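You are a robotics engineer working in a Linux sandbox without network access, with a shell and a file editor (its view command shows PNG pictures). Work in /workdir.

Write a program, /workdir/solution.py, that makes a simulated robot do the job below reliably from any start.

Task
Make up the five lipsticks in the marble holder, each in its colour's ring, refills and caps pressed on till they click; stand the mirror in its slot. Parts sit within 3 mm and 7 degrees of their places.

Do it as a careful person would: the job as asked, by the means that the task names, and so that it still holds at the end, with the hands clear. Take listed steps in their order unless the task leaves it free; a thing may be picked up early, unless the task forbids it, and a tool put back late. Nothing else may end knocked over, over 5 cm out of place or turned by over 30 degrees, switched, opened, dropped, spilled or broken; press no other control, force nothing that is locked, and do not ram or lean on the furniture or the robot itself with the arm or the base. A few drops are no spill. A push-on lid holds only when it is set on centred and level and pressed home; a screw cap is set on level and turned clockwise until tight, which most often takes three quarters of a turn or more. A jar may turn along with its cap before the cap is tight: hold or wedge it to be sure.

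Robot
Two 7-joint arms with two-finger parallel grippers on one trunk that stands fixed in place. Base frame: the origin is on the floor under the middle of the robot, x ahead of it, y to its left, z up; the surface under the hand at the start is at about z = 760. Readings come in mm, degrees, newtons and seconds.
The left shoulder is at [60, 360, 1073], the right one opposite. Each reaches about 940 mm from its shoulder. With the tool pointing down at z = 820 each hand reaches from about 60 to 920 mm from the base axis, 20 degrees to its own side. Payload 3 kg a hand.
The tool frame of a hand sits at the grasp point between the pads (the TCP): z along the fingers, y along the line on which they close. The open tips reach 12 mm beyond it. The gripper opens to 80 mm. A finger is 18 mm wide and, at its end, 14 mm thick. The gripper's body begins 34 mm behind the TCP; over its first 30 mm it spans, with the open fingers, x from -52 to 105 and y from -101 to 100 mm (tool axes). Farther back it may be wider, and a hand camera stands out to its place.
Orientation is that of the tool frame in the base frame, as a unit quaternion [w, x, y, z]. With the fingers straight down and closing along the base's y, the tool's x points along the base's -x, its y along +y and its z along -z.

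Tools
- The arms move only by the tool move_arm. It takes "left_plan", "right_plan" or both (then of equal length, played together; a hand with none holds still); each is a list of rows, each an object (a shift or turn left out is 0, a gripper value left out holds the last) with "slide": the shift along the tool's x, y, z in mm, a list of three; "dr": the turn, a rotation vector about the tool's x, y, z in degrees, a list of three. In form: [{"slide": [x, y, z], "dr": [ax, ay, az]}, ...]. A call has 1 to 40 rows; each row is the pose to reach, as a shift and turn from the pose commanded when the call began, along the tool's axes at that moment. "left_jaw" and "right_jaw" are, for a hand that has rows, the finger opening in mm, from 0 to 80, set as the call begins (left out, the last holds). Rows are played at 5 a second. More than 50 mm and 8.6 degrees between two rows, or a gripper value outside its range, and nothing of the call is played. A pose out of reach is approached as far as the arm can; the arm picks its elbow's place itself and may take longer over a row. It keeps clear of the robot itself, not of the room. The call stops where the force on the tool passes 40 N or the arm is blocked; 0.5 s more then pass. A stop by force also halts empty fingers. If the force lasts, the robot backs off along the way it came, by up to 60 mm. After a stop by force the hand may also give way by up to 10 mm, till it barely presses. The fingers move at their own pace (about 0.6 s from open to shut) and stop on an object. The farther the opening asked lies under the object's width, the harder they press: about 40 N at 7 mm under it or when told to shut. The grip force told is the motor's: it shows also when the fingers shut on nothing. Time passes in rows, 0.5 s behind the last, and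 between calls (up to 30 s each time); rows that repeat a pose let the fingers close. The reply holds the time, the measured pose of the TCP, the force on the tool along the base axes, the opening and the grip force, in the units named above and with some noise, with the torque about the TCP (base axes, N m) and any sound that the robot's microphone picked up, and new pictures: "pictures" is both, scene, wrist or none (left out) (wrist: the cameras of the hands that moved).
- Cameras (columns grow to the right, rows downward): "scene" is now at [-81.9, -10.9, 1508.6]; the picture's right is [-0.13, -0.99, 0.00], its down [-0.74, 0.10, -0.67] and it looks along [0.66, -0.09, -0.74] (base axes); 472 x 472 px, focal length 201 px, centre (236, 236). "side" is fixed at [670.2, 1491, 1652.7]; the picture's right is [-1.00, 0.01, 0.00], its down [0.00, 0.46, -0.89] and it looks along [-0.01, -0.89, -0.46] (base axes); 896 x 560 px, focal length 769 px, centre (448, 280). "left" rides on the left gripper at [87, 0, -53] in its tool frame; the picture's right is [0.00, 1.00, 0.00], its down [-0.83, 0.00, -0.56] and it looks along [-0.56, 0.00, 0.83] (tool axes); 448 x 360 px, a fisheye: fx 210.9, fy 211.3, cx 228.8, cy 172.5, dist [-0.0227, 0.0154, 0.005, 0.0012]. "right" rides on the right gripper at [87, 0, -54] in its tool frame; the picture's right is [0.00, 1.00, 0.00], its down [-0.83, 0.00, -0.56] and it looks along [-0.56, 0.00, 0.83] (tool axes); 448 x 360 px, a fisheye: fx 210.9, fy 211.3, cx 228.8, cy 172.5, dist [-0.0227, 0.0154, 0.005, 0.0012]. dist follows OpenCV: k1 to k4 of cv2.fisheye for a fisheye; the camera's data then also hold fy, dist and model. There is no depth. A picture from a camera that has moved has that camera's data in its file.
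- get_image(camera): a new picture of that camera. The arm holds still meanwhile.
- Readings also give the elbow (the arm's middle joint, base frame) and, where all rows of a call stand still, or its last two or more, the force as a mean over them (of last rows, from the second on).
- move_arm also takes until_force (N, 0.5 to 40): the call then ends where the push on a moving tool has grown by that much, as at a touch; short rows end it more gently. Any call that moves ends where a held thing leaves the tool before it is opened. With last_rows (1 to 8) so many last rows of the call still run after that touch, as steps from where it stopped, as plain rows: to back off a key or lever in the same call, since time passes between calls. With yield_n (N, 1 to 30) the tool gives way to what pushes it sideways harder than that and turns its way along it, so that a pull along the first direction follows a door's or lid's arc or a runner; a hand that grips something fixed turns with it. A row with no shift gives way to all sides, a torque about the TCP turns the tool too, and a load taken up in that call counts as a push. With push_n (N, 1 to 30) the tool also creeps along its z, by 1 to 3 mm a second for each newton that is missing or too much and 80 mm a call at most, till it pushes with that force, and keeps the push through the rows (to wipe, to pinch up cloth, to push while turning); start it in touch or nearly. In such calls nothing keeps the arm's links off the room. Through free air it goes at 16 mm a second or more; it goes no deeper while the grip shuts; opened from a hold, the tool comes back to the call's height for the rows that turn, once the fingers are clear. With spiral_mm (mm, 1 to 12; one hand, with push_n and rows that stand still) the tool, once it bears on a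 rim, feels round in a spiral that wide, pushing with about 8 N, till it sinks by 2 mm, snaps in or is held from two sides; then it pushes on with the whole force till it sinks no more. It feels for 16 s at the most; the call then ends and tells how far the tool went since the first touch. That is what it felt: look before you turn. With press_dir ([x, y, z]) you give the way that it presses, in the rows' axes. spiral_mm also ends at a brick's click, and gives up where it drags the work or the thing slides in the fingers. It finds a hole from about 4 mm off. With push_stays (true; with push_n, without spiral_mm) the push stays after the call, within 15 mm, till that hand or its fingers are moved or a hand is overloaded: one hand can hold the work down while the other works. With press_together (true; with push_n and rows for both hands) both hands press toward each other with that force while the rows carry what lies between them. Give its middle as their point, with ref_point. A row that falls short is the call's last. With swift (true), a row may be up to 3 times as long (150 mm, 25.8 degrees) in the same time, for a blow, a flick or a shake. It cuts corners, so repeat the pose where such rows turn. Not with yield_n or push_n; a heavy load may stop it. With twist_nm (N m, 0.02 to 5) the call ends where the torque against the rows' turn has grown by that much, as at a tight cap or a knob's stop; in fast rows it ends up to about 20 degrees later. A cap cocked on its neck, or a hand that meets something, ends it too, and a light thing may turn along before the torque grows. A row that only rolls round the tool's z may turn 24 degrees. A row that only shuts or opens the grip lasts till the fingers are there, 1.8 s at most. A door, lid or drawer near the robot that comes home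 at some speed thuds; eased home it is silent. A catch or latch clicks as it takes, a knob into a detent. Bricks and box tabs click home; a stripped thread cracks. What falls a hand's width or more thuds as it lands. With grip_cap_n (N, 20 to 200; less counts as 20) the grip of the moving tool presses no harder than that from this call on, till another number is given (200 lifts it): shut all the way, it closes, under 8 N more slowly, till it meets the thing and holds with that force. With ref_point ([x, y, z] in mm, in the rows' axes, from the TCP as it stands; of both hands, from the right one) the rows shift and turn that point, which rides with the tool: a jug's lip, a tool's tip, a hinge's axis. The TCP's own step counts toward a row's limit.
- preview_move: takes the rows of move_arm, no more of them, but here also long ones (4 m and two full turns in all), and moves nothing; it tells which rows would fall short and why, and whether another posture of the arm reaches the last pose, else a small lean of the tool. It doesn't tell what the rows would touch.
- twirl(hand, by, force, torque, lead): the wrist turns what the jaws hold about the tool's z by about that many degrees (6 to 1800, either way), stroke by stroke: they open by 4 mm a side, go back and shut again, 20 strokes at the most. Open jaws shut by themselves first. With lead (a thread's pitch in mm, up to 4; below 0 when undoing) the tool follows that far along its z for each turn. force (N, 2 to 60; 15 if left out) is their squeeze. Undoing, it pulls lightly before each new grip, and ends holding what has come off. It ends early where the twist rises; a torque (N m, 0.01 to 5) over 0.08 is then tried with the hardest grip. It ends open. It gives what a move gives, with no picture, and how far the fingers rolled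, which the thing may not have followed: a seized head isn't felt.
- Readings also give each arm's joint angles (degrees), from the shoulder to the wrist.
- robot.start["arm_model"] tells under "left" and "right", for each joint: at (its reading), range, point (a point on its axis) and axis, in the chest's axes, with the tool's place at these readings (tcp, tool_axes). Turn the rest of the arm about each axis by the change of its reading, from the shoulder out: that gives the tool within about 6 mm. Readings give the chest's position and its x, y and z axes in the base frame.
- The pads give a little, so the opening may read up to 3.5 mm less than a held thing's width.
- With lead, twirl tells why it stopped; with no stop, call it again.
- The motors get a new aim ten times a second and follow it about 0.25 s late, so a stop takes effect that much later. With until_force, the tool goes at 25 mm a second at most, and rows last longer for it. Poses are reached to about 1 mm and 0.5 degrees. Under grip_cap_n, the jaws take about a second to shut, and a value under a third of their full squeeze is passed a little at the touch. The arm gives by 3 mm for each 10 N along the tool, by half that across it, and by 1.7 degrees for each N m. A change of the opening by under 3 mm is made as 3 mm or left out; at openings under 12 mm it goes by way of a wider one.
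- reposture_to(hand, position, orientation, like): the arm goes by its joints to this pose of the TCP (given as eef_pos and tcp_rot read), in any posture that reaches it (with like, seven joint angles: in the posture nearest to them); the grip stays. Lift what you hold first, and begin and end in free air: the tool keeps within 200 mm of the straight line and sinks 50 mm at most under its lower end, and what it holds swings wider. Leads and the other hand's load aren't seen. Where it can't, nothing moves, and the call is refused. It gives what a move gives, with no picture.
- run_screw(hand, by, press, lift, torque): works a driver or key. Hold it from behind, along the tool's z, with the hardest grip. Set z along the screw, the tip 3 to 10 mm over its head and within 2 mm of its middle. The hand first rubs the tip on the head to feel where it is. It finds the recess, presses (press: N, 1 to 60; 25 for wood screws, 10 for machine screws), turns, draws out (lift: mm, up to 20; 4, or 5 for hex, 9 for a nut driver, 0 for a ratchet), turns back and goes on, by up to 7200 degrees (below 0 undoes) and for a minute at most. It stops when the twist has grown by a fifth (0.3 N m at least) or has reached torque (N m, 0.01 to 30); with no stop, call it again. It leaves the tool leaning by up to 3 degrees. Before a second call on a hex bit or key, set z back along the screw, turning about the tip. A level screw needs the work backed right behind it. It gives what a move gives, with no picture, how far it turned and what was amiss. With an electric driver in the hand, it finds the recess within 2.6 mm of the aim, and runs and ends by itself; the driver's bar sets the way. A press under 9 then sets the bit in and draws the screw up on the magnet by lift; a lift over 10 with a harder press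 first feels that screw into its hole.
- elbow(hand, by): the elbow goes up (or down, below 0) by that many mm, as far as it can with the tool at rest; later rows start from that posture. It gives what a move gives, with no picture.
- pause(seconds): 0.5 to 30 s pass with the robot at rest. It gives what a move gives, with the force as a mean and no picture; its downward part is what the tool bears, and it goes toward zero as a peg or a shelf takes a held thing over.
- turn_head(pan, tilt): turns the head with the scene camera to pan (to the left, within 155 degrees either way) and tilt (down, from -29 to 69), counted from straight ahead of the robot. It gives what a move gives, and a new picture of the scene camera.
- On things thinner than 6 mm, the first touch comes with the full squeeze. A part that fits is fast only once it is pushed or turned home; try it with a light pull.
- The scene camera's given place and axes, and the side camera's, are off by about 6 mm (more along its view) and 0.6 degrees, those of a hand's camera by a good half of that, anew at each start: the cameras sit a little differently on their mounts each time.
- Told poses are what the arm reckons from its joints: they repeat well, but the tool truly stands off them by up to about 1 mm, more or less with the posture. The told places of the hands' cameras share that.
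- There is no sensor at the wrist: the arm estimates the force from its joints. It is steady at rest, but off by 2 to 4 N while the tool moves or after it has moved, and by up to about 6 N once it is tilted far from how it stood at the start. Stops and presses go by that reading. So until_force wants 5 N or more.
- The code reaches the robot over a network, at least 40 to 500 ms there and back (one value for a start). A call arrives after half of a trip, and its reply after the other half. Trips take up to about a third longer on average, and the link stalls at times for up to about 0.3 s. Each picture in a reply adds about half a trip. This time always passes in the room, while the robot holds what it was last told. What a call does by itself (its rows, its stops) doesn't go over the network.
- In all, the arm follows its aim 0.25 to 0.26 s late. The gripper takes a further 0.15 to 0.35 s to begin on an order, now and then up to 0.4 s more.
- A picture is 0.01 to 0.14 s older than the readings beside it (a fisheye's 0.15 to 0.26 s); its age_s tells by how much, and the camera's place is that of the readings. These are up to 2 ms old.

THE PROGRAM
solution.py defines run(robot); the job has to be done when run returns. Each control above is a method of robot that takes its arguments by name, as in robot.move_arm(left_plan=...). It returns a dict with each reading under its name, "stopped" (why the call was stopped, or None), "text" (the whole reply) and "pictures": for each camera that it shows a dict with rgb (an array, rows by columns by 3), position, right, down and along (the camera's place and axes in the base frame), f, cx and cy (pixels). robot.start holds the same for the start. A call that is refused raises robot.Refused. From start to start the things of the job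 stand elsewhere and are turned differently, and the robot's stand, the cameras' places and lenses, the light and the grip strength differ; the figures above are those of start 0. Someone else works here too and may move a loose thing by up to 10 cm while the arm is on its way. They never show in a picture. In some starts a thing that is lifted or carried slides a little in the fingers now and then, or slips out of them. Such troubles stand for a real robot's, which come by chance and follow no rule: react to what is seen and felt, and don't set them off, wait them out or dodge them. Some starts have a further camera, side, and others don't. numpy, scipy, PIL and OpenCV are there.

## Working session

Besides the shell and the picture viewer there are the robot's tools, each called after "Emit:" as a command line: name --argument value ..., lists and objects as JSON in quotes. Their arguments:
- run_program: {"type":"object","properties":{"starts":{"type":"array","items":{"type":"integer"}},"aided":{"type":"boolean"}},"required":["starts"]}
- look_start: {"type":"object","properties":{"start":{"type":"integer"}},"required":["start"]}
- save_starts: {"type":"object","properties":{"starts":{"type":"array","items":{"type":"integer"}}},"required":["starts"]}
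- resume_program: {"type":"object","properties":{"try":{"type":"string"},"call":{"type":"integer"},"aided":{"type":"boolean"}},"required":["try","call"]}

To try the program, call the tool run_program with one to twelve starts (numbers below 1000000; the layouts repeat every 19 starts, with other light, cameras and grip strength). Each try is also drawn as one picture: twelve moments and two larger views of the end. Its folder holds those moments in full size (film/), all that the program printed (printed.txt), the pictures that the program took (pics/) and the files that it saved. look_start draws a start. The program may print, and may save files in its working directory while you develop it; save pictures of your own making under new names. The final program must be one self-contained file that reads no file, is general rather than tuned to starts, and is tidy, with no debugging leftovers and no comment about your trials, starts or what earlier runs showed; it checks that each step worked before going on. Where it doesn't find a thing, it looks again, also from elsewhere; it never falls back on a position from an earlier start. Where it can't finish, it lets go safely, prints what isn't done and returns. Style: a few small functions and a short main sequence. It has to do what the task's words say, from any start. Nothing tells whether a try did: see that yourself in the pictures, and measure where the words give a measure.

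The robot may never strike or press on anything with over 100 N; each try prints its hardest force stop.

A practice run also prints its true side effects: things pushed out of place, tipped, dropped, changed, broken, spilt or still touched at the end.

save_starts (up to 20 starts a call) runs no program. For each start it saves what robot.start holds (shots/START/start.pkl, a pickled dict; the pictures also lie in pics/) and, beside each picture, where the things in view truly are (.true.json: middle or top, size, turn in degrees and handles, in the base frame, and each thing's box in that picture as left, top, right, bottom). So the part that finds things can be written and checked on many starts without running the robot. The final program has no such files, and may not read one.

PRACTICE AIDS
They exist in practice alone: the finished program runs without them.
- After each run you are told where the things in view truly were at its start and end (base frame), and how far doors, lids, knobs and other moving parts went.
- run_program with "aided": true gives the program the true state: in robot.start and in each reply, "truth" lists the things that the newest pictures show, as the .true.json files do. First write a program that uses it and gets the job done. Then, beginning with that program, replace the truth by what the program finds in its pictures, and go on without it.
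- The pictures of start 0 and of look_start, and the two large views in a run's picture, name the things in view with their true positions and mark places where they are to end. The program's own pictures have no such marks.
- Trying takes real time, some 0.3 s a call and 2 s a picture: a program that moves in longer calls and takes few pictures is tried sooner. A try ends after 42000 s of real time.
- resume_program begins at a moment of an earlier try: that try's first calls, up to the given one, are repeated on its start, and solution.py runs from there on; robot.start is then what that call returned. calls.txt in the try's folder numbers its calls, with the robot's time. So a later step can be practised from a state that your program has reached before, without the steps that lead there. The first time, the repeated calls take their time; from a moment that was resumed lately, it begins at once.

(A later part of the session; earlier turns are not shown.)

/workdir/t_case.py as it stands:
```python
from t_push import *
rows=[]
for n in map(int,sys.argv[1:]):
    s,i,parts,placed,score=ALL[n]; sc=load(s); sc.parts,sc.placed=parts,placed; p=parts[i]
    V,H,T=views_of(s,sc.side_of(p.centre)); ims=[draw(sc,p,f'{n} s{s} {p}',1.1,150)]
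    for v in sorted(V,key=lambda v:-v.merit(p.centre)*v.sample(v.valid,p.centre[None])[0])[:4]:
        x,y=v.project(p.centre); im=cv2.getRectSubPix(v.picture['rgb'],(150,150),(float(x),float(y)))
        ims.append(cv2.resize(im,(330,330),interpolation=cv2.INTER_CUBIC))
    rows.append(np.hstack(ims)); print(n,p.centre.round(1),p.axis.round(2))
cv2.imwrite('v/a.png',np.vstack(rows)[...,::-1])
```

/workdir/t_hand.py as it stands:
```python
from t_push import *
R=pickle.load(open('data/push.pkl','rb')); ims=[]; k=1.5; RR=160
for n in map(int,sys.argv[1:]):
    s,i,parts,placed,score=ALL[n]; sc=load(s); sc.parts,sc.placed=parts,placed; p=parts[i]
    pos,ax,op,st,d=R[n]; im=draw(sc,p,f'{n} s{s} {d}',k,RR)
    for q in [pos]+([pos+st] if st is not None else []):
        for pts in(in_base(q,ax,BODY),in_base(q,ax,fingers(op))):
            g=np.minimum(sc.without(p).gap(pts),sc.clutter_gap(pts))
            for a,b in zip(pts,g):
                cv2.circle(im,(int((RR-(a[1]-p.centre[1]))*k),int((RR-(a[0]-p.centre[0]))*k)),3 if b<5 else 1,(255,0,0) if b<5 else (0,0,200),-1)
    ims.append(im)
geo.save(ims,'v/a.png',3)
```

```bash
cd /workdir
cp -r src src_old3
for s in 6 9 18 2 15; do echo "--- $s"; grep -B3 -A0 'TROUBLE\|^Traceback' runs/019_start$s/log.txt | cut -c1-230; done; echo; grep '^==\|TROUBLE' runs/019_start1/log.txt | cut -c1-120; cat runs/019_start*/log.txt | grep '^cpu'
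```

```text
--- 6
  #577  t1410.2 r 11 [592.2, -345.3, 900.0] F [-2.5, 0.4, -2.5] w 79.8 0.0 q [  13   13  -11  130    3   38 -166] 
  #578  t1411.6 r 3 [591.2, -346.3, 878.5] F [-2.6, 1.3, -1.9] w 79.8 0.1 q [  12   15  -10  130    3   35 -166] pic133 {'right_jaw': 80.0}
sight purple cap [ 493.67 -316.64  776.  ] [-0.83  0.56  0.  ] moved [-80.94  25.74  -8.34] q 0.51 0.0
TROUBLE the purple cap isn't where it was
--- 9
  #137  t346.6 l 5 [788.5, 322.4, 799.2] F [0.1, -0.1, 0.7] w 32.0 0.1 q [  5  49   0  87 -28  38 -95] {'left_jaw': 32.304122929026775}
  #138  t348.1 l 3 [784.2, 316.1, 820.4] F [-1.0, 0.6, -0.1] w 32.0 0.0 q [  5  46   0  89 -28  39 -95] 
  #139  t349.9 l 5 [785.0, 316.7, 919.3] F [-1.0, 0.9, -0.7] w 32.0 0.2 q [  4  37   3  90 -26  47 -99] 
TROUBLE the fingers missed the brown case
--- 18
  #407  t1019.4 r 11 [456.5, -444.4, 1079.4] F [-0.4, -0.5, -0.7] w 32.8 0.1 q [ -17  -26    5  143    2   62 -104] 
  #408  t1023.1 l 23 [495.3, -147.6, 926.3] F [-0.1, -1.4, -1.1] w 15.1 36.9 q [164 -84 -90 103 -84  74 -25] pic101  left hand out of reach, approached as far as the arm can: row 15 (row 15: joint 1 at its end (1 is at the shoulde
  #409  t1024.1 l 9 [494.5, -147.6, 926.0] F [0.5, -1.5, -1.2] w 15.0 36.9 q [164 -84 -90 103 -84  74 -25] pic102  left hand out of reach, approached as far as the arm can: row 1 (row 1: joint 1 at its end (1 is at the shoulder); 
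TROUBLE the left hand fell short
--- 2
  #301  t653.3 r 10 [632.1, -199.0, 784.6] F [0.2, -0.2, 2.4] w 32.0 0.2 q [ 22  34  -5 118  -4  26 -68] {'until_force': 7} stopped in row 9 (right hand): touch's line, as far along as the tool got
  #302  t654.4 r 2 [632.0, -198.9, 792.3] F [0.7, 0.2, -0.7] w 31.8 0.1 q [ 22  33  -5 118  -4  26 -68] 
  #303  t656.7 r 7 [632.3, -199.0, 919.9] F [-1.0, 0.2, -0.4] w 31.8 0.0 q [ 21  18  -5 119  -5  40 -68] 
TROUBLE the fingers met something
--
  #653  t1487.3 r 12 [569.5, -329.1, 919.9] F [0.2, 1.0, 0.2] w 79.5 0.0 q [-14   7  17 135  -3  39  -4] pic145 {'right_jaw': 80.0}
  #654  t1490.5 r 12 [568.8, -330.5, 920.0] F [-0.4, 1.6, 0.2] w 79.5 0.0 q [-19   7  22 135  -5  38 -83] pic146 {'right_jaw': 80.0}
mirror [ 561.11 -332.11   86.64] [-7.99 -2.   -3.08] 0.01
Traceback (most recent call last):
--- 15
  #119  t294.8 r 10 [488.2, -194.4, 821.3] F [2.1, -1.1, -2.9] w 33.9 0.1 q [  0  15  19 145 -14  21 -92] {'until_force': 7} stopped in row 10 (right hand): touch's line, as far along as the tool got
  #120  t296.0 r 2 [487.8, -194.6, 829.1] F [-0.5, -1.5, -2.6] w 33.9 0.1 q [ -1  14  20 145 -13  22 -92] 
  #121  t297.8 r 5 [488.4, -193.1, 920.6] F [-0.2, -0.9, -0.3] w 33.9 0.3 q [  -4   -1   25  145    0   36 -102] 
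TROUBLE the fingers met something
--
snapshot 8
  #242  t615.9 r 2 [348.0, -258.4, 838.7] F [0.7, 1.9, -1.3] w 24.9 0.2 q [ -53    2   94  173   67  -13 -210]  right hand out of reach, approached as far as the arm can: row 1 (row 1: joint 4, 7 at its end (1 is at the shoulder);
  #243  t616.9 r 2 [348.0, -258.3, 838.6] F [0.8, 1.8, -1.3] w 24.9 0.0 q [ -53    2   94  173   67  -13 -210]  right hand out of reach, approached as far as the arm can: row 1 (row 1: joint 4, 7 at its end (1 is at the shoulder);
TROUBLE the right hand fell short
--
  #245  t619.0 r 5 [348.1, -258.5, 839.2] F [1.1, -1.6, -2.6] w 24.9 0.1 q [ -58    2   99  173   67  -12 -210]  right hand out of reach, approached as far as the arm can: row 1 (row 1: joint 4, 7 at its end (1 is at the shoulder)
  #246  t620.0 r 3 [348.1, -258.5, 839.2] F [1.0, -1.5, -2.5] w 24.9 0.1 q [ -58    2   99  173   67  -12 -210]  right hand out of reach, approached as far as the arm can: row 1 (row 1: joint 4, 7 at its end (1 is at the shoulder)
  #247  t621.1 r 3 [348.2, -258.5, 839.2] F [1.0, -1.5, -2.6] w 24.9 0.1 q [ -58    2   99  173   67  -12 -210]  right hand out of reach, approached as far as the arm can: row 1 (row 1: joint 4, 7 at its end (1 is at the shoulder)
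Traceback (most recent call last):
--

During handling of the above exception, another exception occurred:

Traceback (most recent call last):

== red case in left -0.71 None
== pink case in right -0.95 None
== orange case in left -0.71 None
== purple case in right -1.9 None
== brown case in left -0.69 None
TROUBLE the left hand was stopped: stopped in row 8 (left hand): the held thing left the tool; the commanded pose is now
== brown case in left -0.69 None
== purple refill passed left -4.49 None
TROUBLE the fingers met something
== purple refill passed left -3.93 None
== red refill moved right -3.11 None
== red refill passed right -2.6 None
== pink refill moved left -4.14 None
== pink refill passed left -1.47 None
== brown case moved left -4.24 None
== brown refill pushed left -1.63 [-41.24 -14.65   0.  ]
== brown refill moved left -1.61 None
== brown refill passed left -1.35 None
TROUBLE it doesn't go in
== brown refill in right -0.96 None
TROUBLE it doesn't go in
== brown refill in right -1.07 None
TROUBLE it doesn't go in
== brown refill in right -0.93 None
TROUBLE it doesn't go in
cpu 349.44
cpu 72.42
cpu 205.93
cpu 134.46
cpu 164.63
cpu 142.83
```

```bash
cd /workdir; awk '/== brown case in left/{n++} n>=1' runs/019_start1/log.txt | sed -n '1,110p' | grep -v 'pic[0-9]*  *$' | cut -c1-190 | awk '!/^  #/ || /stopped|jaw/' | head -70
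```

```text
== brown case in left -0.69 None
snapshot 4
  #128  t289.7 l 3 [514.2, 427.2, 899.6] F [0.3, 0.6, -1.2] w 80.0 0.0 q [-10   2   2 145  -1  33 -98] pic46 {'left_jaw': 80.0}
  #130  t293.6 l 3 [515.1, 426.4, 882.5] F [-1.0, 0.3, -0.8] w 80.0 0.1 q [ -8   5   0 145   1  30 -20] pic47 {'left_jaw': 80.0}
sight brown case [513.61 428.01 785.5 ] [0. 0. 1.] moved [-1.05  0.91  0.  ] q 0.61 0.72
grasp [170.4    0.06  32.08   0.46   0.     6.06] -0.69 [514.06 427.94 797.08] -9.6 [-0.05  0.01] 34.0
  #132  t295.9 l 3 [513.9, 428.0, 868.7] F [-1.6, -0.8, 0.5] w 33.6 0.0 q [ -8   7  -1 146   0  28 -18] {'left_jaw': 34.0}
  #135  t303.0 l 5 [513.7, 428.0, 797.0] F [-0.9, -0.8, 0.8] w 20.6 29.8 q [ -8  18   0 144   0  17 -18] {'left_jaw': 0.0}
  #138  t308.0 l 17 [516.0, 195.0, 920.5] F [-0.9, 0.6, -0.3] w 0.0 23.9 q [  7   3  13 140  -2  37  11] pic48  heard: thud stopped in row 8 (left hand): the held thing left the tool; the co
TROUBLE the left hand was stopped: stopped in row 8 (left hand): the held thing left the tool; the commanded pose is now the measured one
  #142  t314.2 l 1 [511.8, 349.8, 1080.2] F [-0.5, -0.6, -1.1] w 79.6 0.2 q [  4 -17  -2 136  -1  61 -88] {'left_jaw': 80.0}
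tray [512.97 339.86  -0.23] 0.67
mirror [696.26 547.3   90.43] 0.05
    brown cap [585.21 397.17 776.  ] [-0.04 -1.    0.  ] 0.52 [ 0.58 -0.41]
    red cap [459.73 382.06 776.  ] [ 0.26 -0.96  0.  ] 0.5 [0.96 0.07]
    brown cap [463.61 281.75 776.  ] [-0.81  0.59  0.  ] 0.52 [ 0.37 -0.17]
    brown refill [526.02 197.37 768.2 ] [ 1.   -0.02  0.  ] 0.81 [ 0.44 -0.23]
    pink refill [409.34 237.75 768.2 ] [-0.12  0.99  0.  ] 0.71 [0.55 0.19]
    purple refill [405.31 469.37 768.2 ] [-0.57 -0.82  0.  ] 0.71 [0.5  0.47]
    brown case [515.85 256.03 785.5 ] [0. 0. 1.] 0.5 [ 0.27 -0.13]
  #153  t347.0 r 1 [511.1, -309.5, 1081.2] F [1.0, 1.2, 1.9] w 80.0 0.2 q [  9 -17  -2 135  -1  61 -83] {'right_jaw': 80.0}
tray [ 492.41 -275.31    0.24] 0.62
mirror [ 548.02 -275.41   90.35] 0.42
    purple cap [ 444.3  -275.02  776.  ] [-0.91  0.42  0.  ] 0.62 [0.49 0.46]
    pink cap [ 424.24 -374.07  776.  ] [0.11 0.99 0.  ] 0.5 [0.58 0.21]
    red refill [ 559.68 -170.03  773.2 ] [-0.75 -0.66  0.  ] 0.78 [0.97 0.06]
    brown refill [ 526.52 -382.1   773.2 ] [ 0.99 -0.12  0.  ] 0.82 [ 0.65 -0.48]
  option brown case in -0.69
== brown case in left -0.69 None
snapshot 5
  #165  t384.9 l 3 [516.4, 255.5, 899.5] F [-0.3, -0.4, 0.1] w 79.6 0.1 q [ 12   4   1 143   0  33 -76] pic65 {'left_jaw': 80.0}
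  #167  t388.8 l 3 [516.6, 255.6, 882.7] F [-0.6, 0.8, -0.9] w 79.6 0.1 q [ 15   6  -2 144   0  31   3] pic66 {'left_jaw': 80.0}
sight brown case [516.28 253.98 785.5 ] [0. 0. 1.] moved [ 0.43 -2.04  0.  ] q 0.5 0.75
grasp [167.62  -0.    32.05   0.3   -0.     5.98] -0.68 [516.58 253.92 797.05] -12.38 [ 0. -0.] 33.96
  #169  t391.6 l 3 [516.1, 254.3, 868.9] F [-1.2, 0.7, 0.8] w 33.6 0.1 q [ 14   8  -1 144   1  29   0] {'left_jaw': 33.95816076578269}
  #172  t397.8 l 5 [516.3, 253.8, 796.5] F [-0.9, -0.6, -0.5] w 21.6 30.6 q [ 14  20  -1 142   1  18   0] {'left_jaw': 0.0} stopped in row 1 (left hand): the force on the tool passed its lim
holder [531.18  23.9  268.6 ] [-0.04  1.64 -0.12] 0.94
held [ 0.01  0.   11.  ] [ 0. -0. -1.] slid [  0.09  51.64 -23.08] 0.0 free [  0.57  51.27 -21.62] [-0.15  0.    0.01] 0.0
  #180  t415.9 l 20 [519.3, -63.6, 798.3] F [-1.5, 0.5, 0.7] w 21.6 0.0 q [ 25  38  18 109 -20  36 -35] {'until_force': 7} stopped in row 20 (left hand): touch's line, as far along as the to
tap [ 0.28  0.26 -1.2 ] [-1.5  0.5  0.7] 21.6
  #181  t417.9 l 5 [519.3, -63.6, 798.3] F [-1.6, 0.5, 0.3] w 30.8 0.1 q [ 25  38  18 109 -20  36 -35] {'left_jaw': 30.6}
  #183  t421.7 l 3 [519.0, -64.1, 920.2] F [-0.9, -0.1, -0.9] w 79.6 0.1 q [ 21  25  23 109 -13  48 -39] pic69 {'left_jaw': 80.0}
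seated brown case True
  option red refill passed -16.46
  option pink refill passed -48.32
  option orange refill passed -96.35
  option purple refill passed -4.49
  option brown refill passed -8.39
== purple refill passed left -4.49 None
snapshot 6
  #185  t431.6 l 3 [416.5, 484.3, 900.3] F [-0.8, 0.2, -0.7] w 79.6 0.1 q [-14 -10  -6 160  -2  30 -62] pic70 {'left_jaw': 80.0}
  #187  t435.7 l 3 [415.9, 485.6, 874.4] F [-1.1, 0.0, -1.2] w 79.6 0.3 q [  -4   -5  -17  160   -2   27 -142] pic71 {'left_jaw': 80.0}
sight purple refill [404.44 469.91 768.2 ] [-0.56 -0.83  0.  ] moved [-0.87  0.53  0.  ] q 0.71 0.84
grasp [ 90.07 -89.82   6.49  -7.31  -0.     1.83] -3.57 [413.73 483.56 775.51] -124.28 [0.17 0.11] 20.06
  #189  t438.9 l 4 [413.8, 483.3, 847.4] F [-2.5, 0.0, -0.4] w 19.8 0.1 q [  -3    0  -16  161    0   19 -143] {'left_jaw': 20.06254396822584}
  #191  t443.7 l 9 [414.1, 483.3, 783.0] F [-1.2, 0.0, 1.5] w 19.8 0.6 q [  -8   14   -8  158   14    8 -154] {'until_force': 7} stopped in row 8 (left hand): touch's line, as far along as t
TROUBLE the fingers met something
```

```bash
cd /workdir; cat > lg2.py <<'E'
import sys,re
for name in sys.argv[1:]:
    print('---',name); row=''
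    for l in open(f'runs/{name}/log.txt'):
        l=re.sub(r'\s+',' ',l.strip()).replace('[ ','[').replace(' ]',']')
        if l.startswith('=='): print(row); w=l.split(); row=f'{w[1][:3]} {w[2][:3]} {w[3][:4]} {w[4][0]} {w[5]}'
        elif l.startswith('in giver'): row+=' G'+l[9:l.index(']')+1]+l.split()[-1]
        elif l.startswith('held'): row+=' H'+l[l.index('slid')+5:].replace('free ','')
        elif l.startswith('tap'): row+=' t'+l[4:l.index(']')+1]
        elif l.startswith('pressed'): w=l.split(); row+=' P'+w[1]+'/'+w[2]+w[-1][0]
        elif l.startswith('TROUBLE'): row+=' !'+l[8:50]
        elif l.startswith('mirror') and l.count('[')==2: print(row); row=l
    print(row)
E
python3 lg2.py 019_start6 019_start9 019_start2 | cut -c1-210
```

```text
--- 019_start6

red cas in l -0.71 H[0. 0.32 0.62] 0.79 [1.71 0.24 -0.3] [0.01 -0. 0.] 0.77 t[-0.67 -0.39 -0.42]
pin cas in r -1.11 H[0.04 -0.34 -0.59] 0.74 [0.35 -0.32 -0.93] [0.05 0. 0.] 0.75 t[0.31 -0.04 0.48]
ora cas in l -0.71 H[0. 0.51 0.95] 0.86 [2.2 0.37 -0.62] [0.05 0. 0.] 0.86 t[-0.51 -0.33 -0.75]
pur cas in r -2.39 H[0.18 0.2 0.74] 0.83 [0.02 0.12 0.7] [0.09 0. -0.02] 0.84 t[-0.36 -0.58 -1.08]
bro cas in l -0.83 H[0.09 -0.42 -1.14] 0.72 [1.14 -0.61 -2.28] [0.13 -0. 0.02] 0.79 t[0.56 0.15 1.1]
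red ref pass r -2.86 G[1.42 -1. -0.3]0.87 H[-0. 0.26 0.08] 0.94 [0.04 0.23 0.8] [-0.11 -0. 0.] 0.91 t[-1.06 0.08 0.68] P10.0/-2.1T
pur ref pass l -1.3 G[1.32 0.24 -1.05]0.8 H[0. -0.45 0.92] 0.84 [2.12 0.75 2.49] [-0.43 -0. 0.1] 0.72 t[-0.05 -0.91 -0.27] P7.5/-1.8T
pin ref move l -1.2
pin ref pass l -1.55 G[0.18 0.5 -0.36]0.83 H[0. 0.84 1.39] 0.89 [-0.81 1.45 3.03] [-0.17 0. 0.01] 0.85 t[-0.72 -0.86 0.35] P10.0/-2.1T
bro ref move l -3.39
bro ref pass l -1.47 G[0.96 1.68 -0.48]0.86 H[0. -0.22 0.59] 0.76 [-4.32 -0.27 4.13] [-0.02 0. 0.] 0.78 t[-0.86 -0.39 0.13] P15.0/-4.9T
ora ref push r -3.85
ora ref pass r -2.58 G[-0.11 0.07 -0.53]0.88 H[0.01 0.07 1.54] 0.83 [-3.92 0.22 4.07] [-0.03 -0. 0.] 0.86 t[-1.19 0.58 1.24] P10.0/-1.9T
pin cap pass r -0.94 G[-0.33 0.97 -0.64]0.53 H[-0. 0.35 1.32] 0.76 [1.89 0.4 0.4] [0.06 -0. 0.] 0.77 t[-0.93 0.33 27.88] t[-1.22 0.16 1.68] P12.5/-1.8T
ora cap pass l -0.25 G[1.68 0.09 -0.87]0.51 H[-0.01 -0.29 1.23] 0.68 [-1.83 -0.42 7.03] [0.16 -0. 0.01] 0.84 t[-0.33 0.61 0.05] P7.5/-1.2T
bro cap pass l -0.41 G[1. 0.14 -1.55]0.57 H[0. -0.07 0.31] 0.77 [-3.4 -0.31 8.57] [0.23 0. 0.03] 0.85 t[-0.22 -1.05 0.35] P10.0/-1.7T
red cap move l -1.01
red cap pass l -0.26 G[1.66 0.3 -0.51]0.52 H[0. -0.28 2.37] 0.5 [-3.66 -0.26 11.33] [0.19 0. 0.02] 0.68 t[0.13 -0.58 -1.] P7.5/-1.3T
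pur cap move r -0.47
pur cap pass r -0.5 !the purple cap isn't where it was
pur cap pass r -2.62 G[0.4 -0.28 -1.02]0.52 H[0. 0.89 1.62] 0.74 [0.09 0.89 1.42] [-0. 0. 0.] 0.73 t[-0.86 0.26 -0.33] P12.5/-1.9T
mirror [640.54 -405.04 96.73] [-0.29 1. -0.48] 0.54 t[0.2 -0.98 0.6]
--- 019_start9

red cas in l -0.7 H[-0. -0.71 0.48] 0.79 [1. -0.75 -0.18] [-0.01 0. 0.] 0.78 t[-0.34 0.53 -0.28]
pin cas in r -0.96 H[-0. 0.28 0.16] 0.78 [0.11 0.22 0.1] [0.02 0. 0.] 0.78 t[-0.01 -0.42 -0.06]
ora cas in l -0.71 H[0. -0.37 0.45] 0.87 [0.55 -0.37 0.23] [-0.02 0. 0.] 0.86 t[-0.74 0.9 -0.65]
pur cas in r -1.98 H[-0.25 -0.11 -0.63] 0.83 [-4.18 -0.06 2.63] [0.05 0. -0.02] 0.89 t[-0.24 0.22 0.74]
bro cas in l -1.7 !the fingers missed the brown case
bro cas in l -1.61 H[0.06 -0.69 0.18] 0.9 [-4.14 -0.46 3.01] [0.07 -0. -0.02] 0.95 t[-4.87 0.29 14.09] t[-5.94 -0.02 14.88] t[1.01 0.3 -0.17]
red ref pass r -1.68 G[0.38 0.02 0.54]0.83 H[-0. -0.67 -0.15] 0.92 [-0.59 -0.51 1.27] [-0.12 -0. 0.01] 0.9 t[0.17 0.34 0.87] P7.5/-1.4T
pur ref pass l -1.38 G[0.36 0.01 -1.22]0.81 H[0. 0.56 -0.19] 0.82 [-1.06 1.61 3.01] [-0.35 0. 0.06] 0.73 t[-0.04 -0.06 1.52] P17.5/-5.2T
bro ref move l -2.62
bro ref pass l -1.41 G[-1.34 -1.26 -0.81]0.87 H[0. 0.44 -0.54] 0.68 [-6.96 0.49 4.83] [0.02 0. 0.] 0.76 t[-0.01 -0.84 1.98] P10.0/-1.7T
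pin ref move l -3.5
pin ref pass l -1.43 G[0.27 0.52 -1.24]0.83 H[-0. -0.11 -0.84] 0.84 [-1.83 -0.22 0.59] [-0.01 0. 0.] 0.86 t[-0.13 -1.06 2.35] P15.0/-4.1F P12.5/-2.1T
ora ref move r -3.82
ora ref pass r -1.66 G[-0.33 0.9 1.64]0.76 H[0. -0.07 -0.1] 0.85 [-4.03 0.07 3.16] [-0.05 0. 0.] 0.87 t[-0.61 0.79 1.82] P12.5/-2.1T
red cap pass l -0.25 G[-1.13 0.27 -1.84]0.51 H[-0. -0.02 -0.28] 0.72 [-4.9 0.19 7.59] [0.11 -0. 0.01] 0.82 t[0.56 -1.36 2.56] P10.0/-1.7T
pin cap pass r -2.02 G[-0.68 1.72 1.71]0.53 H[-0. -0.64 1.51] 0.69 [3.33 -0.5 -0.1] [0.12 -0. 0.01] 0.71 t[-0.33 0.11 1.2] P10.0/-1.9T
ora cap pass l -0.47 G[-0.68 -0.55 -1.]0.53 H[-0. 0.23 -0.66] 0.75 [-2. 0.01 1.93] [0.04 -0. 0.] 0.82 t[0.47 -0.51 2.95] P12.5/-1.8T
pur cap pass r -0.58 G[0.24 1.42 0.89]0.48 H[0.17 1.12 -1.42] 0.64 [-2.89 1.24 1.23] [-0. 0. -0.] 0.69 t[0.97 -0.06 3.1] P12.5/-1.7T
bro cap move l -0.33
bro cap pass l -0.28 G[0.17 -0.88 -0.62]0.52 H[0. 0.19 -1.74] 0.75 [-4.87 0.18 8.34] [0.23 0. 0.03] 0.85 t[0.15 -0.9 2.85] P10.0/-1.8T
mirror [772.78 -348.12 91.72] [-0.14 0.83 0.84] 0.57 t[-0.16 -0.19 0.2]
--- 019_start2

red cas in l -0.72 H[0. -0.18 -0.12] 0.85 [0.73 -0.25 -0.51] [-0.01 -0. 0.] 0.84 t[-0.44 -0.03 0.12]
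pin cas in r -0.73 H[-0. -0.66 1.09] 0.79 [1.76 -0.8 0.25] [0.03 0. 0.] 0.78 t[-0.33 -0.23 14.81] t[-0.98 0.46 14.11] t[1.15 -0.53 16.01] t[0.02 -0.85 15.41] t[-0.78 0.4 13.71] t[-0.16 -0.38 15.01] t[-1.12 0.48
ora cas in l -0.7 H[0. -0.08 -0.23] 0.82 [-1.41 0.04 0.6] [0. -0. 0.] 0.84 t[-0.3 -0.12 0.23]
pur cas in r -0.81 H[0.02 -0.56 0.62] 0.78 [0.61 -0.55 0.15] [0.09 -0. 0.] 0.8 t[-0.64 0.45 14.57] t[-1.18 0.29 14.15] t[1.13 -0.04 16.43] t[-1.06 -1.31 16.05] t[-0.54 0.42 14.57] t[-0.96 -0.3 15.16] t[-1.34 0.
bro cas in l -0.71 H[0. -0.56 0.4] 0.89 [3.64 -0.85 -0.91] [-0.09 0. 0.] 0.89 t[0.59 -0.15 -0.2]
ora ref pass r -2.73 G[-0.28 0.99 -0.15]0.83 H[0. -0. 0.58] 0.92 [0.39 0.02 0.49] [-0.02 0. 0.] 0.92 t[-0.1 -0.42 0.79] P12.5/-3.5T
bro ref pass l -2.84 G[0.89 0.21 -1.06]0.85 H[0. -0.02 -0.6] 0.9 [-5.7 -0.13 3.61] [-0.07 0. 0.] 0.94 t[-0.02 0.27 0.99] P10.0/-1.8T
pin ref pass l -3.35 G[-0.61 0.61 -0.45]0.84 H[0. -0.64 1.19] 0.86 [-2.74 -0.75 3.26] [-0.14 0. 0.01] 0.86 t[0.16 0.23 0.99] P12.5/-2.6T
red ref move r -2.12 !the fingers met something
red ref move r -2.83
red ref pass r -1.3 G[1.69 1.58 -1.06]0.82 H[0. 0.27 0.1] 0.9 [-1.96 0.19 1.45] [0. -0. -0.] 0.92 t[-1.26 -0.14 1.06] P10.0/-2.2T
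pur ref move l -0.31
pur ref pass l -1.38 G[1.09 -0.06 -0.77]0.72 H[-0. -0.72 1.17] 0.87 [-4.75 -0.66 4.77] [-0.1 -0. 0.] 0.89 t[-0.29 -0.27 0.49] P12.5/-3.6T
red cap pass l -0.4 G[1.15 0.88 -0.71]0.51 H[0.01 -0.64 1.01] 0.67 [-6.48 -0.54 8.98] [0.03 -0. 0.] 0.81 t[0.61 -0.04 0.5] P10.0/-1.6T
ora cap pass l -0.93 G[-0.73 0.77 -0.83]0.53 H[0.01 -0.65 1.97] 0.82 [-1.74 -0.54 3.02] [-0.04 -0. 0.] 0.82 t[-0.41 -0.18 26.73] t[-0.89 0.39 8.63] t[0.35 -0.14 0.33] P10.0/-1.4T
pur cap pass r -0.63 G[0.28 0.98 -0.94]0.46 H[-0. 0.13 0.94] 0.67 [0.7 0.27 0.68] [0.04 0. 0.] 0.68 t[-0.6 -0.59 0.81] P10.0/-1.8T
bro cap pass l -0.5 G[1.74 0.21 -1.27]0.51 H[-0. -0.83 -0.48] 0.8 [-9.3 -0.12 11.48] [0.08 0. 0.] 0.9 t[-0.26 -0.2 27.69] t[-0.64 1.04 0.79] P10.0/-1.5T
pin cap move r -1.31
pin cap pass r -0.49 G[2.62 1.51 -10.11]0.52 H[-0. 0.4 0.8] 0.57 [1.58 0.44 -0.16] [0.02 0. 0.] 0.57 t[-1.04 -0.81 27.5] t[-0.86 0.06 1.] P10.0/-1.9T
mirror [561.11 -332.11 86.64] [-7.99 -2. -3.08] 0.01
```

```bash
cd /workdir && ls && wc -l src/*.py && cat run.sh && cat ed.py && cat dev_tail.py && cat dev_restore.py
```

```text
__pycache__
build.sh
col.py
collect.py
data
dev_restore.py
dev_tail.py
ed.py
geo.py
harness.py
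lg.sh
lg2.py
lib0.py
mos.py
pics
run.sh
runs
sheet.py
shots
sol.py
solution.py
src
src_old1
src_old2
src_old3
start0
t_cal.py
t_case.py
t_dump.py
t_flat.py
t_hand.py
t_hard.py
t_hull.py
t_map.py
t_map2.py
t_map3.py
t_parts.py
t_plan.py
t_push.py
t_scene.py
t_show.py
t_stands.py
t_stats.py
t_stuck.py
t_tray.py
t_x.py
tmp_main.py
truth.py
v
   99 src/a_base.py
  107 src/b_view.py
   86 src/c_holder.py
  332 src/d_things.py
  144 src/e_scene.py
  143 src/f_arm.py
  320 src/g_plan.py
  159 src/h_survey.py
  298 src/i_job.py
 1688 total
#!/bin/sh
cd /workdir && cat src/*.py > sol.py && printf '\n\ndef dbg(*a): pass\nSTATE = {}\n' >> sol.py && cat src/*.py ${1:-/dev/null} dev_tail.py > solution.py && python3 -c "import sol"
def sub(f,a,b):
    s=open(f).read(); assert a in s,(f,a); open(f,'w').write(s.replace(a,b,1))
def between(f,a,b,new):
    s=open(f).read(); i=s.index(a); j=s.index(b,i) if b else len(s); open(f,'w').write(s[:i]+new+s[j:])
A,B,C,D,S,F,G,H,J=['/workdir/src/'+n+'.py' for n in 'a_base b_view c_holder d_things e_scene f_arm g_plan h_survey i_job'.split()]


# ---- development only
import pickle as _pickle, time as _time, traceback as _tb
np.set_printoptions(suppress=True, linewidth=200)
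_LOG = open('log.txt', 'w')
def dbg(*a):
    print(*[np.round(x, 2) if isinstance(x, (np.ndarray, float, np.floating)) else x for x in a], file=_LOG, flush=True)
class _Spy:
    def __init__(s, robot): s._r = robot; s.start = robot.start; s.Refused = robot.Refused; s.n = 0; s.pics = []
    def __getattr__(s, name):
        def call(**k):
            r = getattr(s._r, name)(**k); s.n += 1
            extra = [l for l in r['text'].split('\n') if l and not l.startswith(('left_', 'right_', 'chest', 'head', 'clock', 'left joints', 'right joints', 'pictures', 'stops so'))]
            o = {a: v for a, v in k.items() if 'plan' not in a and a != 'pictures'}
            line = [f'  #{s.n}', name if name != 'move_arm' else '', f"t{r.get('clock')}"]
            for side in ('left', 'right'):
                if (side + '_plan' in k or k.get('hand') == side) and side + '_eef_pos' in r:
                    line += [side[0], len(k.get(side + '_plan', [])), r[side + '_eef_pos'], 'F', r[side + '_contact_force'], 'w', r[side + '_opening'], r[side + '_finger_force'], 'q', np.round(r[side + '_joint angles']).astype(int)]
            for side, p in (r.get('pictures') or {}).items():
                s.pics.append(dict(p, side=side, call=s.n, opening=r.get(side + '_opening'), tcp=r.get(side + '_eef_pos'), rot=r.get(side + '_tcp_rot'))); line.append(f'pic{len(s.pics)-1}')
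            dbg(*line, o or '', *[e.replace('the force on the tool changed by as much as was asked; the commanded pose now lies on the row', 'touch')[:160] for e in extra])
            return r
        return call
def snapshot(scene, arms):
    d = {k: v for k, v in vars(scene).items() if k != 'clutter'}
    d['parts'] = [dict(vars(p)) for p in scene.parts]; d['heights'] = scene.heights.astype(np.float16)
    d['placed'] = list(scene.placed); d['tried'] = list(scene.tried); d['trays'] = dict(scene.trays)
    STATE.setdefault('scenes', []).append(d); dbg('snapshot', len(STATE['scenes']) - 1)
    for a in arms.values(): STATE[a.side] = (a.eye.mount, a.eye.white)
def note(tag, arm, **more):
    STATE.setdefault('notes', []).append(dict(more, tag=tag, side=arm.side, pic=len(arm.robot.pics) - 1, pose=arm.pose, opening=arm.opening, held=arm.held and dict(vars(arm.held))))
_run = run
STATE = {}
def run(robot):
    spy = _Spy(robot); t = _time.process_time()
    try: _run(spy)
    except Exception:
        dbg(_tb.format_exc()); print('CRASH', _tb.format_exc().splitlines()[-1])
    finally:
        dbg('cpu', _time.process_time() - t)
        _pickle.dump(dict(pics=spy.pics, state=STATE), open('dump.pkl', 'wb'))


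def restore(robot, name, index):
    import pickle
    state = pickle.load(open(f'/workdir/runs/{name}/dump.pkl', 'rb'))['state']
    scene, arms = Scene(), {side: Arm(robot, side) for side in ("left", "right")}
    vars(scene).update(state['scenes'][index])
    scene.parts = [Part(**p) for p in scene.parts]
    scene.heights = scene.heights.astype(float)
    solid = LEVELS[:, None, None] - TABLE <= np.where(scene.heights > 150, 285, scene.heights)
    scene.clutter = ndimage.distance_transform_edt(~solid, [8, 4, 4]) - ndimage.distance_transform_edt(solid, [8, 4, 4])
    for side, arm in arms.items():
        arm.eye.mount, arm.eye.white = state[side]
    return scene, arms
```

```bash
cd /workdir && cat src/a_base.py src/b_view.py src/c_holder.py
```

```text
"""Make up five lipsticks in the marble holder and stand the mirror in its slot.

Everything is found with the two wrist cameras, which are first calibrated on the
holder's rings. Standing parts go straight to the holder. A lying part is lifted by
its lower end and passed to the other hand, which takes it along its axis.
Lengths are in mm, angles in degrees, forces in N; a part's axis points from its
lower to its upper end.
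"""
import contextlib
import copy
import itertools
from dataclasses import dataclass, replace

import cv2
import numpy as np
from scipy import ndimage
from scipy.optimize import least_squares, linear_sum_assignment
from scipy.spatial.transform import Rotation

UP = np.array([0.0, 0.0, 1.0])
TABLE, TRAY_FLOOR, TRAY_RIM, HOLE_FLOOR, HOLDER_TOP = 760.0, 765.0, 771.5, 768.0, 786.0

# In the order of the rings, with log(R/G) and log(B/G) of each paint.
COLOURS = {"red": (0.85, 0.03), "pink": (0.53, 0.2), "orange": (0.56, -0.38),
           "purple": (0.44, 0.42), "brown": (0.33, -0.16)}
WOOD = (0.11, -0.165)
# Each kind of part as a stack of cylinders: from, to, radius, is gold.
PROFILES = {"case": [(0, 30, 11, False), (30, 41, 8.25, True)],
            "refill": [(0, 9, 5.25, True), (9, 28, 8.2, True), (28, 43, 6, False), (43, 46, 4, False)],
            "cap": [(0, 5, 11, True), (5, 54, 11, False)]}
SEATS = {"case": HOLE_FLOOR, "refill": 799.0, "cap": 798.0}  # the height of each part's lower end when it is home
CELL = 2.0
RING_PITCH, RING_ROW, SLOT_ROW = 44.0, -10.0, 30.5


class Trouble(Exception):
    """A step went wrong; the scene needs a new look."""


# ---------------------------------------------------------------- geometry

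def unit(v):
    v = np.asarray(v, float)
    return v / (np.linalg.norm(v, axis=-1, keepdims=True) + 1e-12)


def heading(angle):
    """The level unit vector at this angle from the base's x."""
    a = np.radians(angle)
    return np.stack([np.cos(a), np.sin(a), np.zeros_like(a)], -1)


def bearing(v):
    return np.degrees(np.arctan2(v[1], v[0]))


def turn(vector):
    return Rotation.from_rotvec(vector, degrees=True).as_matrix()


def at_height(point, z):
    return np.array([point[0], point[1], z], float)


def at_level(points, z):
    return points * [1, 1, 0] + z * UP


def ramp(x, low, high):
    return np.clip((x - low) / (high - low), 0, 1)


def beyond(a, b):
    """The distance to a solid's corner, from the distances beyond its two faces (below nil: inside it)."""
    return np.hypot(np.maximum(a, 0), np.maximum(b, 0)) + np.minimum(np.maximum(a, b), 0)


def grid(*ranges):
    return np.stack(np.meshgrid(*ranges, indexing="ij"), -1)


def place(pose, local):
    """Points of a level thing's own frame in the base frame; pose is x, y, angle (or rows of them)."""
    pose, local = np.asarray(pose, float)[..., None, :], np.asarray(local, float)
    along, across = heading(pose[..., 2]), heading(pose[..., 2] + 90)
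    return pose * [1, 1, 0] + local[..., :1] * along + local[..., 1:2] * across + local[..., 2:] * UP


def refine(score, start, spread, rounds=10, count=40):
    """Climb score, which rates rows of parameters, by the cross-entropy method."""
    rng = np.random.default_rng(0)
    best, shape = np.array(start, float), np.diag(np.asarray(spread, float))
    for _ in range(rounds):
        draws = rng.standard_normal((count // 2, len(best)))
        draws = np.vstack([draws, -draws])
        elite = draws[np.argsort(-score(best + draws @ shape))[:count // 5]]
        best = best + elite.mean(0) @ shape
        shape = np.linalg.cholesky(0.25 * np.eye(len(best)) + 0.6 * elite.T @ elite / len(elite)).T @ shape
    return best, float(score(best[None])[0])


# ---------------------------------------------------------------- pictures

MIDDLE = np.s_[40:220:3, 110:340:3]


class Eye:
    """What is learnt about one wrist camera: how it sits on its mount and how it sees white."""

    def __init__(self):
        self.mount = np.zeros(6)
        self.white = None
        self.rays = None

    def pixel_rays(self, picture):
        if self.rays is None:
            rows, columns = np.indices(picture["rgb"].shape[:2])
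            x, y = (columns - picture["cx"]) / picture["f"], (rows - picture["cy"]) / picture["fy"]
            angle = radius = np.hypot(x, y) + 1e-9
            for _ in range(8):
                angle = radius / fisheye_gain(angle, picture["dist"])
            self.rays = np.dstack([x * np.sin(angle) / radius, y * np.sin(angle) / radius, np.cos(angle)])
        return self.rays


def fisheye_gain(angle, k):
    a = angle * angle
    return 1 + a * (k[0] + a * (k[1] + a * (k[2] + a * k[3])))


class View:
    """One wrist picture: its camera, and maps from 0 to 1 of what each pixel looks like."""

    def __init__(self, picture, eye, opening):
        self.picture, self.eye, self.maps = picture, eye, {}
        self.aim(eye.mount)
        logs = np.log(cv2.GaussianBlur(picture["rgb"].astype(np.float32), (0, 0), 0.7) + 4)
        self.light = self.maps["light"] = logs.mean(2) - np.median(logs[MIDDLE])
        self.chroma = logs[..., [0, 2]] - logs[..., [1]]
        self.white = np.median(self.chroma[MIDDLE], (0, 1)) - WOOD if eye.white is None else eye.white
        self.chroma -= self.white
        # Nil on marble, tray and wood alike, high on every paint and below nil on gold.
        self.tint = self.chroma[..., 0] + 0.6 * self.chroma[..., 1]
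        self.tint -= np.median(self.tint[MIDDLE])
        self.valid = self.clear_of_hand(opening)
        self.free = self.valid.copy()

    def aim(self, mount):
        told = np.array([self.picture[k] for k in ("right", "down", "along")], float)
        self.origin = np.array(self.picture["position"], float) + mount[:3] @ told
        self.axes = turn(mount[3:]) @ told

    def clear_of_hand(self, opening):
        """The pixels that show neither the lens's rim nor the hand itself."""
        rays = self.eye.pixel_rays(self.picture)
        back, side, ahead = rays @ [0, 0.83, 0.56], abs(rays[..., 0]), rays @ [0, -0.56, 0.83]
        finger = (ahead < 0.9 * back) & (side * 78 > (opening / 2 - 4) * back) & (side * 78 < (opening / 2 + 34) * back)
        return ((rays[..., 2] > 0.48) & (ahead > 0.3 * back) & ~finger).astype(np.float32)

    def project(self, points):
        q = (points - self.origin) @ self.axes.T
        radius = np.hypot(q[..., 0], q[..., 1]) + 1e-9
        angle = np.minimum(np.arctan2(radius, q[..., 2]), 1.5)
        scale = angle * fisheye_gain(angle, self.picture["dist"]) / radius
        return (self.picture["f"] * scale * q[..., 0] + self.picture["cx"],
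                self.picture["fy"] * scale * q[..., 1] + self.picture["cy"])

    def sample(self, image, points):
        """The image's values where these points show; nil outside it."""
        x, y = (a.reshape(-1, a.shape[-1]).astype(np.float32) for a in self.project(points))
        return cv2.remap(image, x, y, cv2.INTER_LINEAR).reshape(points.shape[:-1] + image.shape[2:])

    def merit(self, points):
        """How much this view tells of things at these points; from straight above, upright walls look pale."""
        distance = np.linalg.norm(points - self.origin, axis=-1)
        slant = np.linalg.norm((points - self.origin)[..., :2], axis=-1) / distance
        return (200 / distance) ** 4 * (0.05 + ramp(slant, 0.25, 0.5))

    def looks(self, name):
        """The map for a paint's colour, for 'gold', 'grey' or 'light'."""
        if name not in self.maps:
            yellow = WOOD[1] - self.chroma[..., 1]
            if name == "grey":
                found = ramp(yellow / WOOD[1], 0.2, 0.8) * ramp(abs(self.tint), 0.2, 0.1)
            elif name == "gold":
                found = ramp(yellow - 0.5 * self.tint, 0.04, 0.22) * ramp(self.tint, 0.2, 0.05)
            else:
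                u, v = COLOURS[name]
                found = ramp(self.tint / (u + 0.6 * v), 0.12, 0.55) * ramp(abs(self.hue() - bearing((u, v))), 24, 13)
            self.maps[name] = cv2.morphologyEx(found.astype(np.float32), cv2.MORPH_CLOSE, np.ones((3, 3)))
        return self.maps[name]

    def blend(self, colour):
        """The map for what is neither this paint nor gold alone, but may be both, or a part's dark hollow."""
        if ("blend", colour) not in self.maps:
            hue = np.degrees(np.arctan2(self.chroma[..., 1], self.chroma[..., 0]))
            mixed = ramp(self.tint, 0.04, 0.12) * ramp(hue - bearing(COLOURS[colour]), 12, 2) * ramp(hue, -80, -65)
            self.maps["blend", colour] = np.maximum(mixed, ramp(-self.light, 0.7, 1.1))
        return self.maps["blend", colour]

    def hue(self):
        """The hue of the paint at or beside each pixel."""
        if "hue" not in self.maps:
            mean = cv2.GaussianBlur(self.chroma * np.maximum(self.tint, 0)[..., None] ** 3, (0, 0), 1.5)
            self.maps["hue"] = np.degrees(np.arctan2(mean[..., 1], mean[..., 0]))
        return self.maps["hue"]


# ---------------------------------------------------------------- the holder

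RINGS = np.array([[(i - 2) * RING_PITCH, RING_ROW, HOLDER_TOP] for i in range(5)])
CIRCLE = heading(np.arange(0, 360, 10.0))


def ring_score(view, colour, centres):
    """How well a ring of this colour shows around each of these centres, up to 1."""
    def circle(image, radius):
        return view.sample(image, centres[..., None, :] + radius * CIRCLE)
    paint = view.looks(colour) * view.valid
    return (circle(paint, 16.8) - circle(paint, 19.2)).mean(-1) / 2 + \
        (circle(paint, 15.7) - circle(paint, 21.5)).mean(-1) / 2


def search_holder(views):
    """The holder's pose anywhere in front of the robot, and how well its rings show there."""
    cells = grid(np.arange(280, 860, 2.0), np.arange(-340, 300, 2.0), [HOLDER_TOP])[:, :, 0]
    radius = np.linalg.norm(grid(*[np.arange(-24, 25, 2.0)] * 2), axis=-1)
    ring, around = abs(radius - 15.7) < 2.5, abs(radius - 22) < 2
    kernel = ring / ring.sum() - around / around.sum()
    maps = [np.max([cv2.filter2D(v.sample(v.looks(colour) * v.valid, cells), -1, kernel) for v in views], 0)
            for colour in COLOURS]
    best = (-1, None)
    for angle in range(0, 360, 2):
        shifts = np.round(place([0, 0, angle], RINGS)[:, :2] / 2).astype(int)
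        total = sum(np.roll(np.minimum(m, 0.6), -shift, (0, 1)) for m, shift in zip(maps, shifts)) / 3
        cell = np.unravel_index(total.argmax(), total.shape)
        best = max(best, (total[cell], [*cells[cell][:2], angle]), key=lambda b: b[0])
    return np.array(best[1]), best[0]


def sight_rings(view, holder, reach):
    """The rings that show in a view: their numbers and the points at which they seem to lie."""
    seen = {}
    for i, (colour, centre) in enumerate(zip(COLOURS, place(holder, RINGS))):
        if view.sample(view.valid, centre + 20 * CIRCLE).min() > 0.5:
            tries = centre + grid(*[np.arange(-reach, reach + 0.1, 1.5)] * 2, [0]).reshape(-1, 3)
            point, score = refine(lambda points: ring_score(view, colour, points * [1, 1, 0] + HOLDER_TOP * UP),
                                  tries[ring_score(view, colour, tries).argmax()], [0.8, 0.8, 1], 7, 30)
            if score > 0.35:
                seen[i] = at_height(point, HOLDER_TOP)
    return seen


def fit_holder(views, holder):
    """Refine the holder's pose on as much of its rings as shows. Gives the pose and a score up to 1."""
    def rings(poses, radius):
        return np.moveaxis(place(poses, (RINGS[:, None] + radius * CIRCLE).reshape(-1, 3)).reshape(-1, 5, len(CIRCLE), 3), 1, 0)

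    def score(poses, inner, outer):
        total = 0
        for view, weight in zip(views, weights):
            for colour, on, off, w in zip(COLOURS, rings(poses, inner), rings(poses, outer), weight):
                total = total + (view.sample(view.looks(colour), on) - view.sample(view.looks(colour), off)) @ w[0]
        return total / (np.sum(weights) + 10)
    for inner, outer, spread in ((15.7, 21.5, 2.5), (16.6, 19.4, 0.6)):
        weights = [view.sample(view.free, rings(holder, 15)) * view.sample(view.free, rings(holder, 21)) for view in views]
        holder, _ = refine(lambda poses: score(poses, inner, outer), holder, [spread, spread, spread / 2], 8, 30)
    return holder, score(holder[None], 15.7, 21.5)[0]


def marble_white(views, holder):
    marble = place(holder, grid(np.arange(-105, 106, 5.0), [14, 18, 22], [HOLDER_TOP]).reshape(-1, 3))
    return np.median(np.vstack([v.white + v.sample(v.chroma, marble)[v.sample(v.valid, marble) > 0.9]
                                for v in views]), 0)


def calibrate(eye, views, holder):
    """Fit the camera's mount to rings seen from several sides. Gives the holder's pose and the misfit."""
    sights = [(view, i, np.array(view.project(point))) for view in views
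              for i, point in sight_rings(view, holder, 9).items()]
    if len(sights) < 10:
        return holder, np.inf

    def errors(x):
        for view in views:
            view.aim(x[:6])
        rings = place(x[6:], RINGS)
        return np.concatenate([view.project(rings[i]) - pixel for view, i, pixel in sights]
                              + [x[:6] / [15, 15, 15, 2, 2, 2]])
    fit = least_squares(errors, [*eye.mount, *holder], loss="soft_l1", f_scale=0.4)
    eye.mount = fit.x[:6]
    return fit.x[6:], np.sqrt(np.mean(errors(fit.x) ** 2))
```

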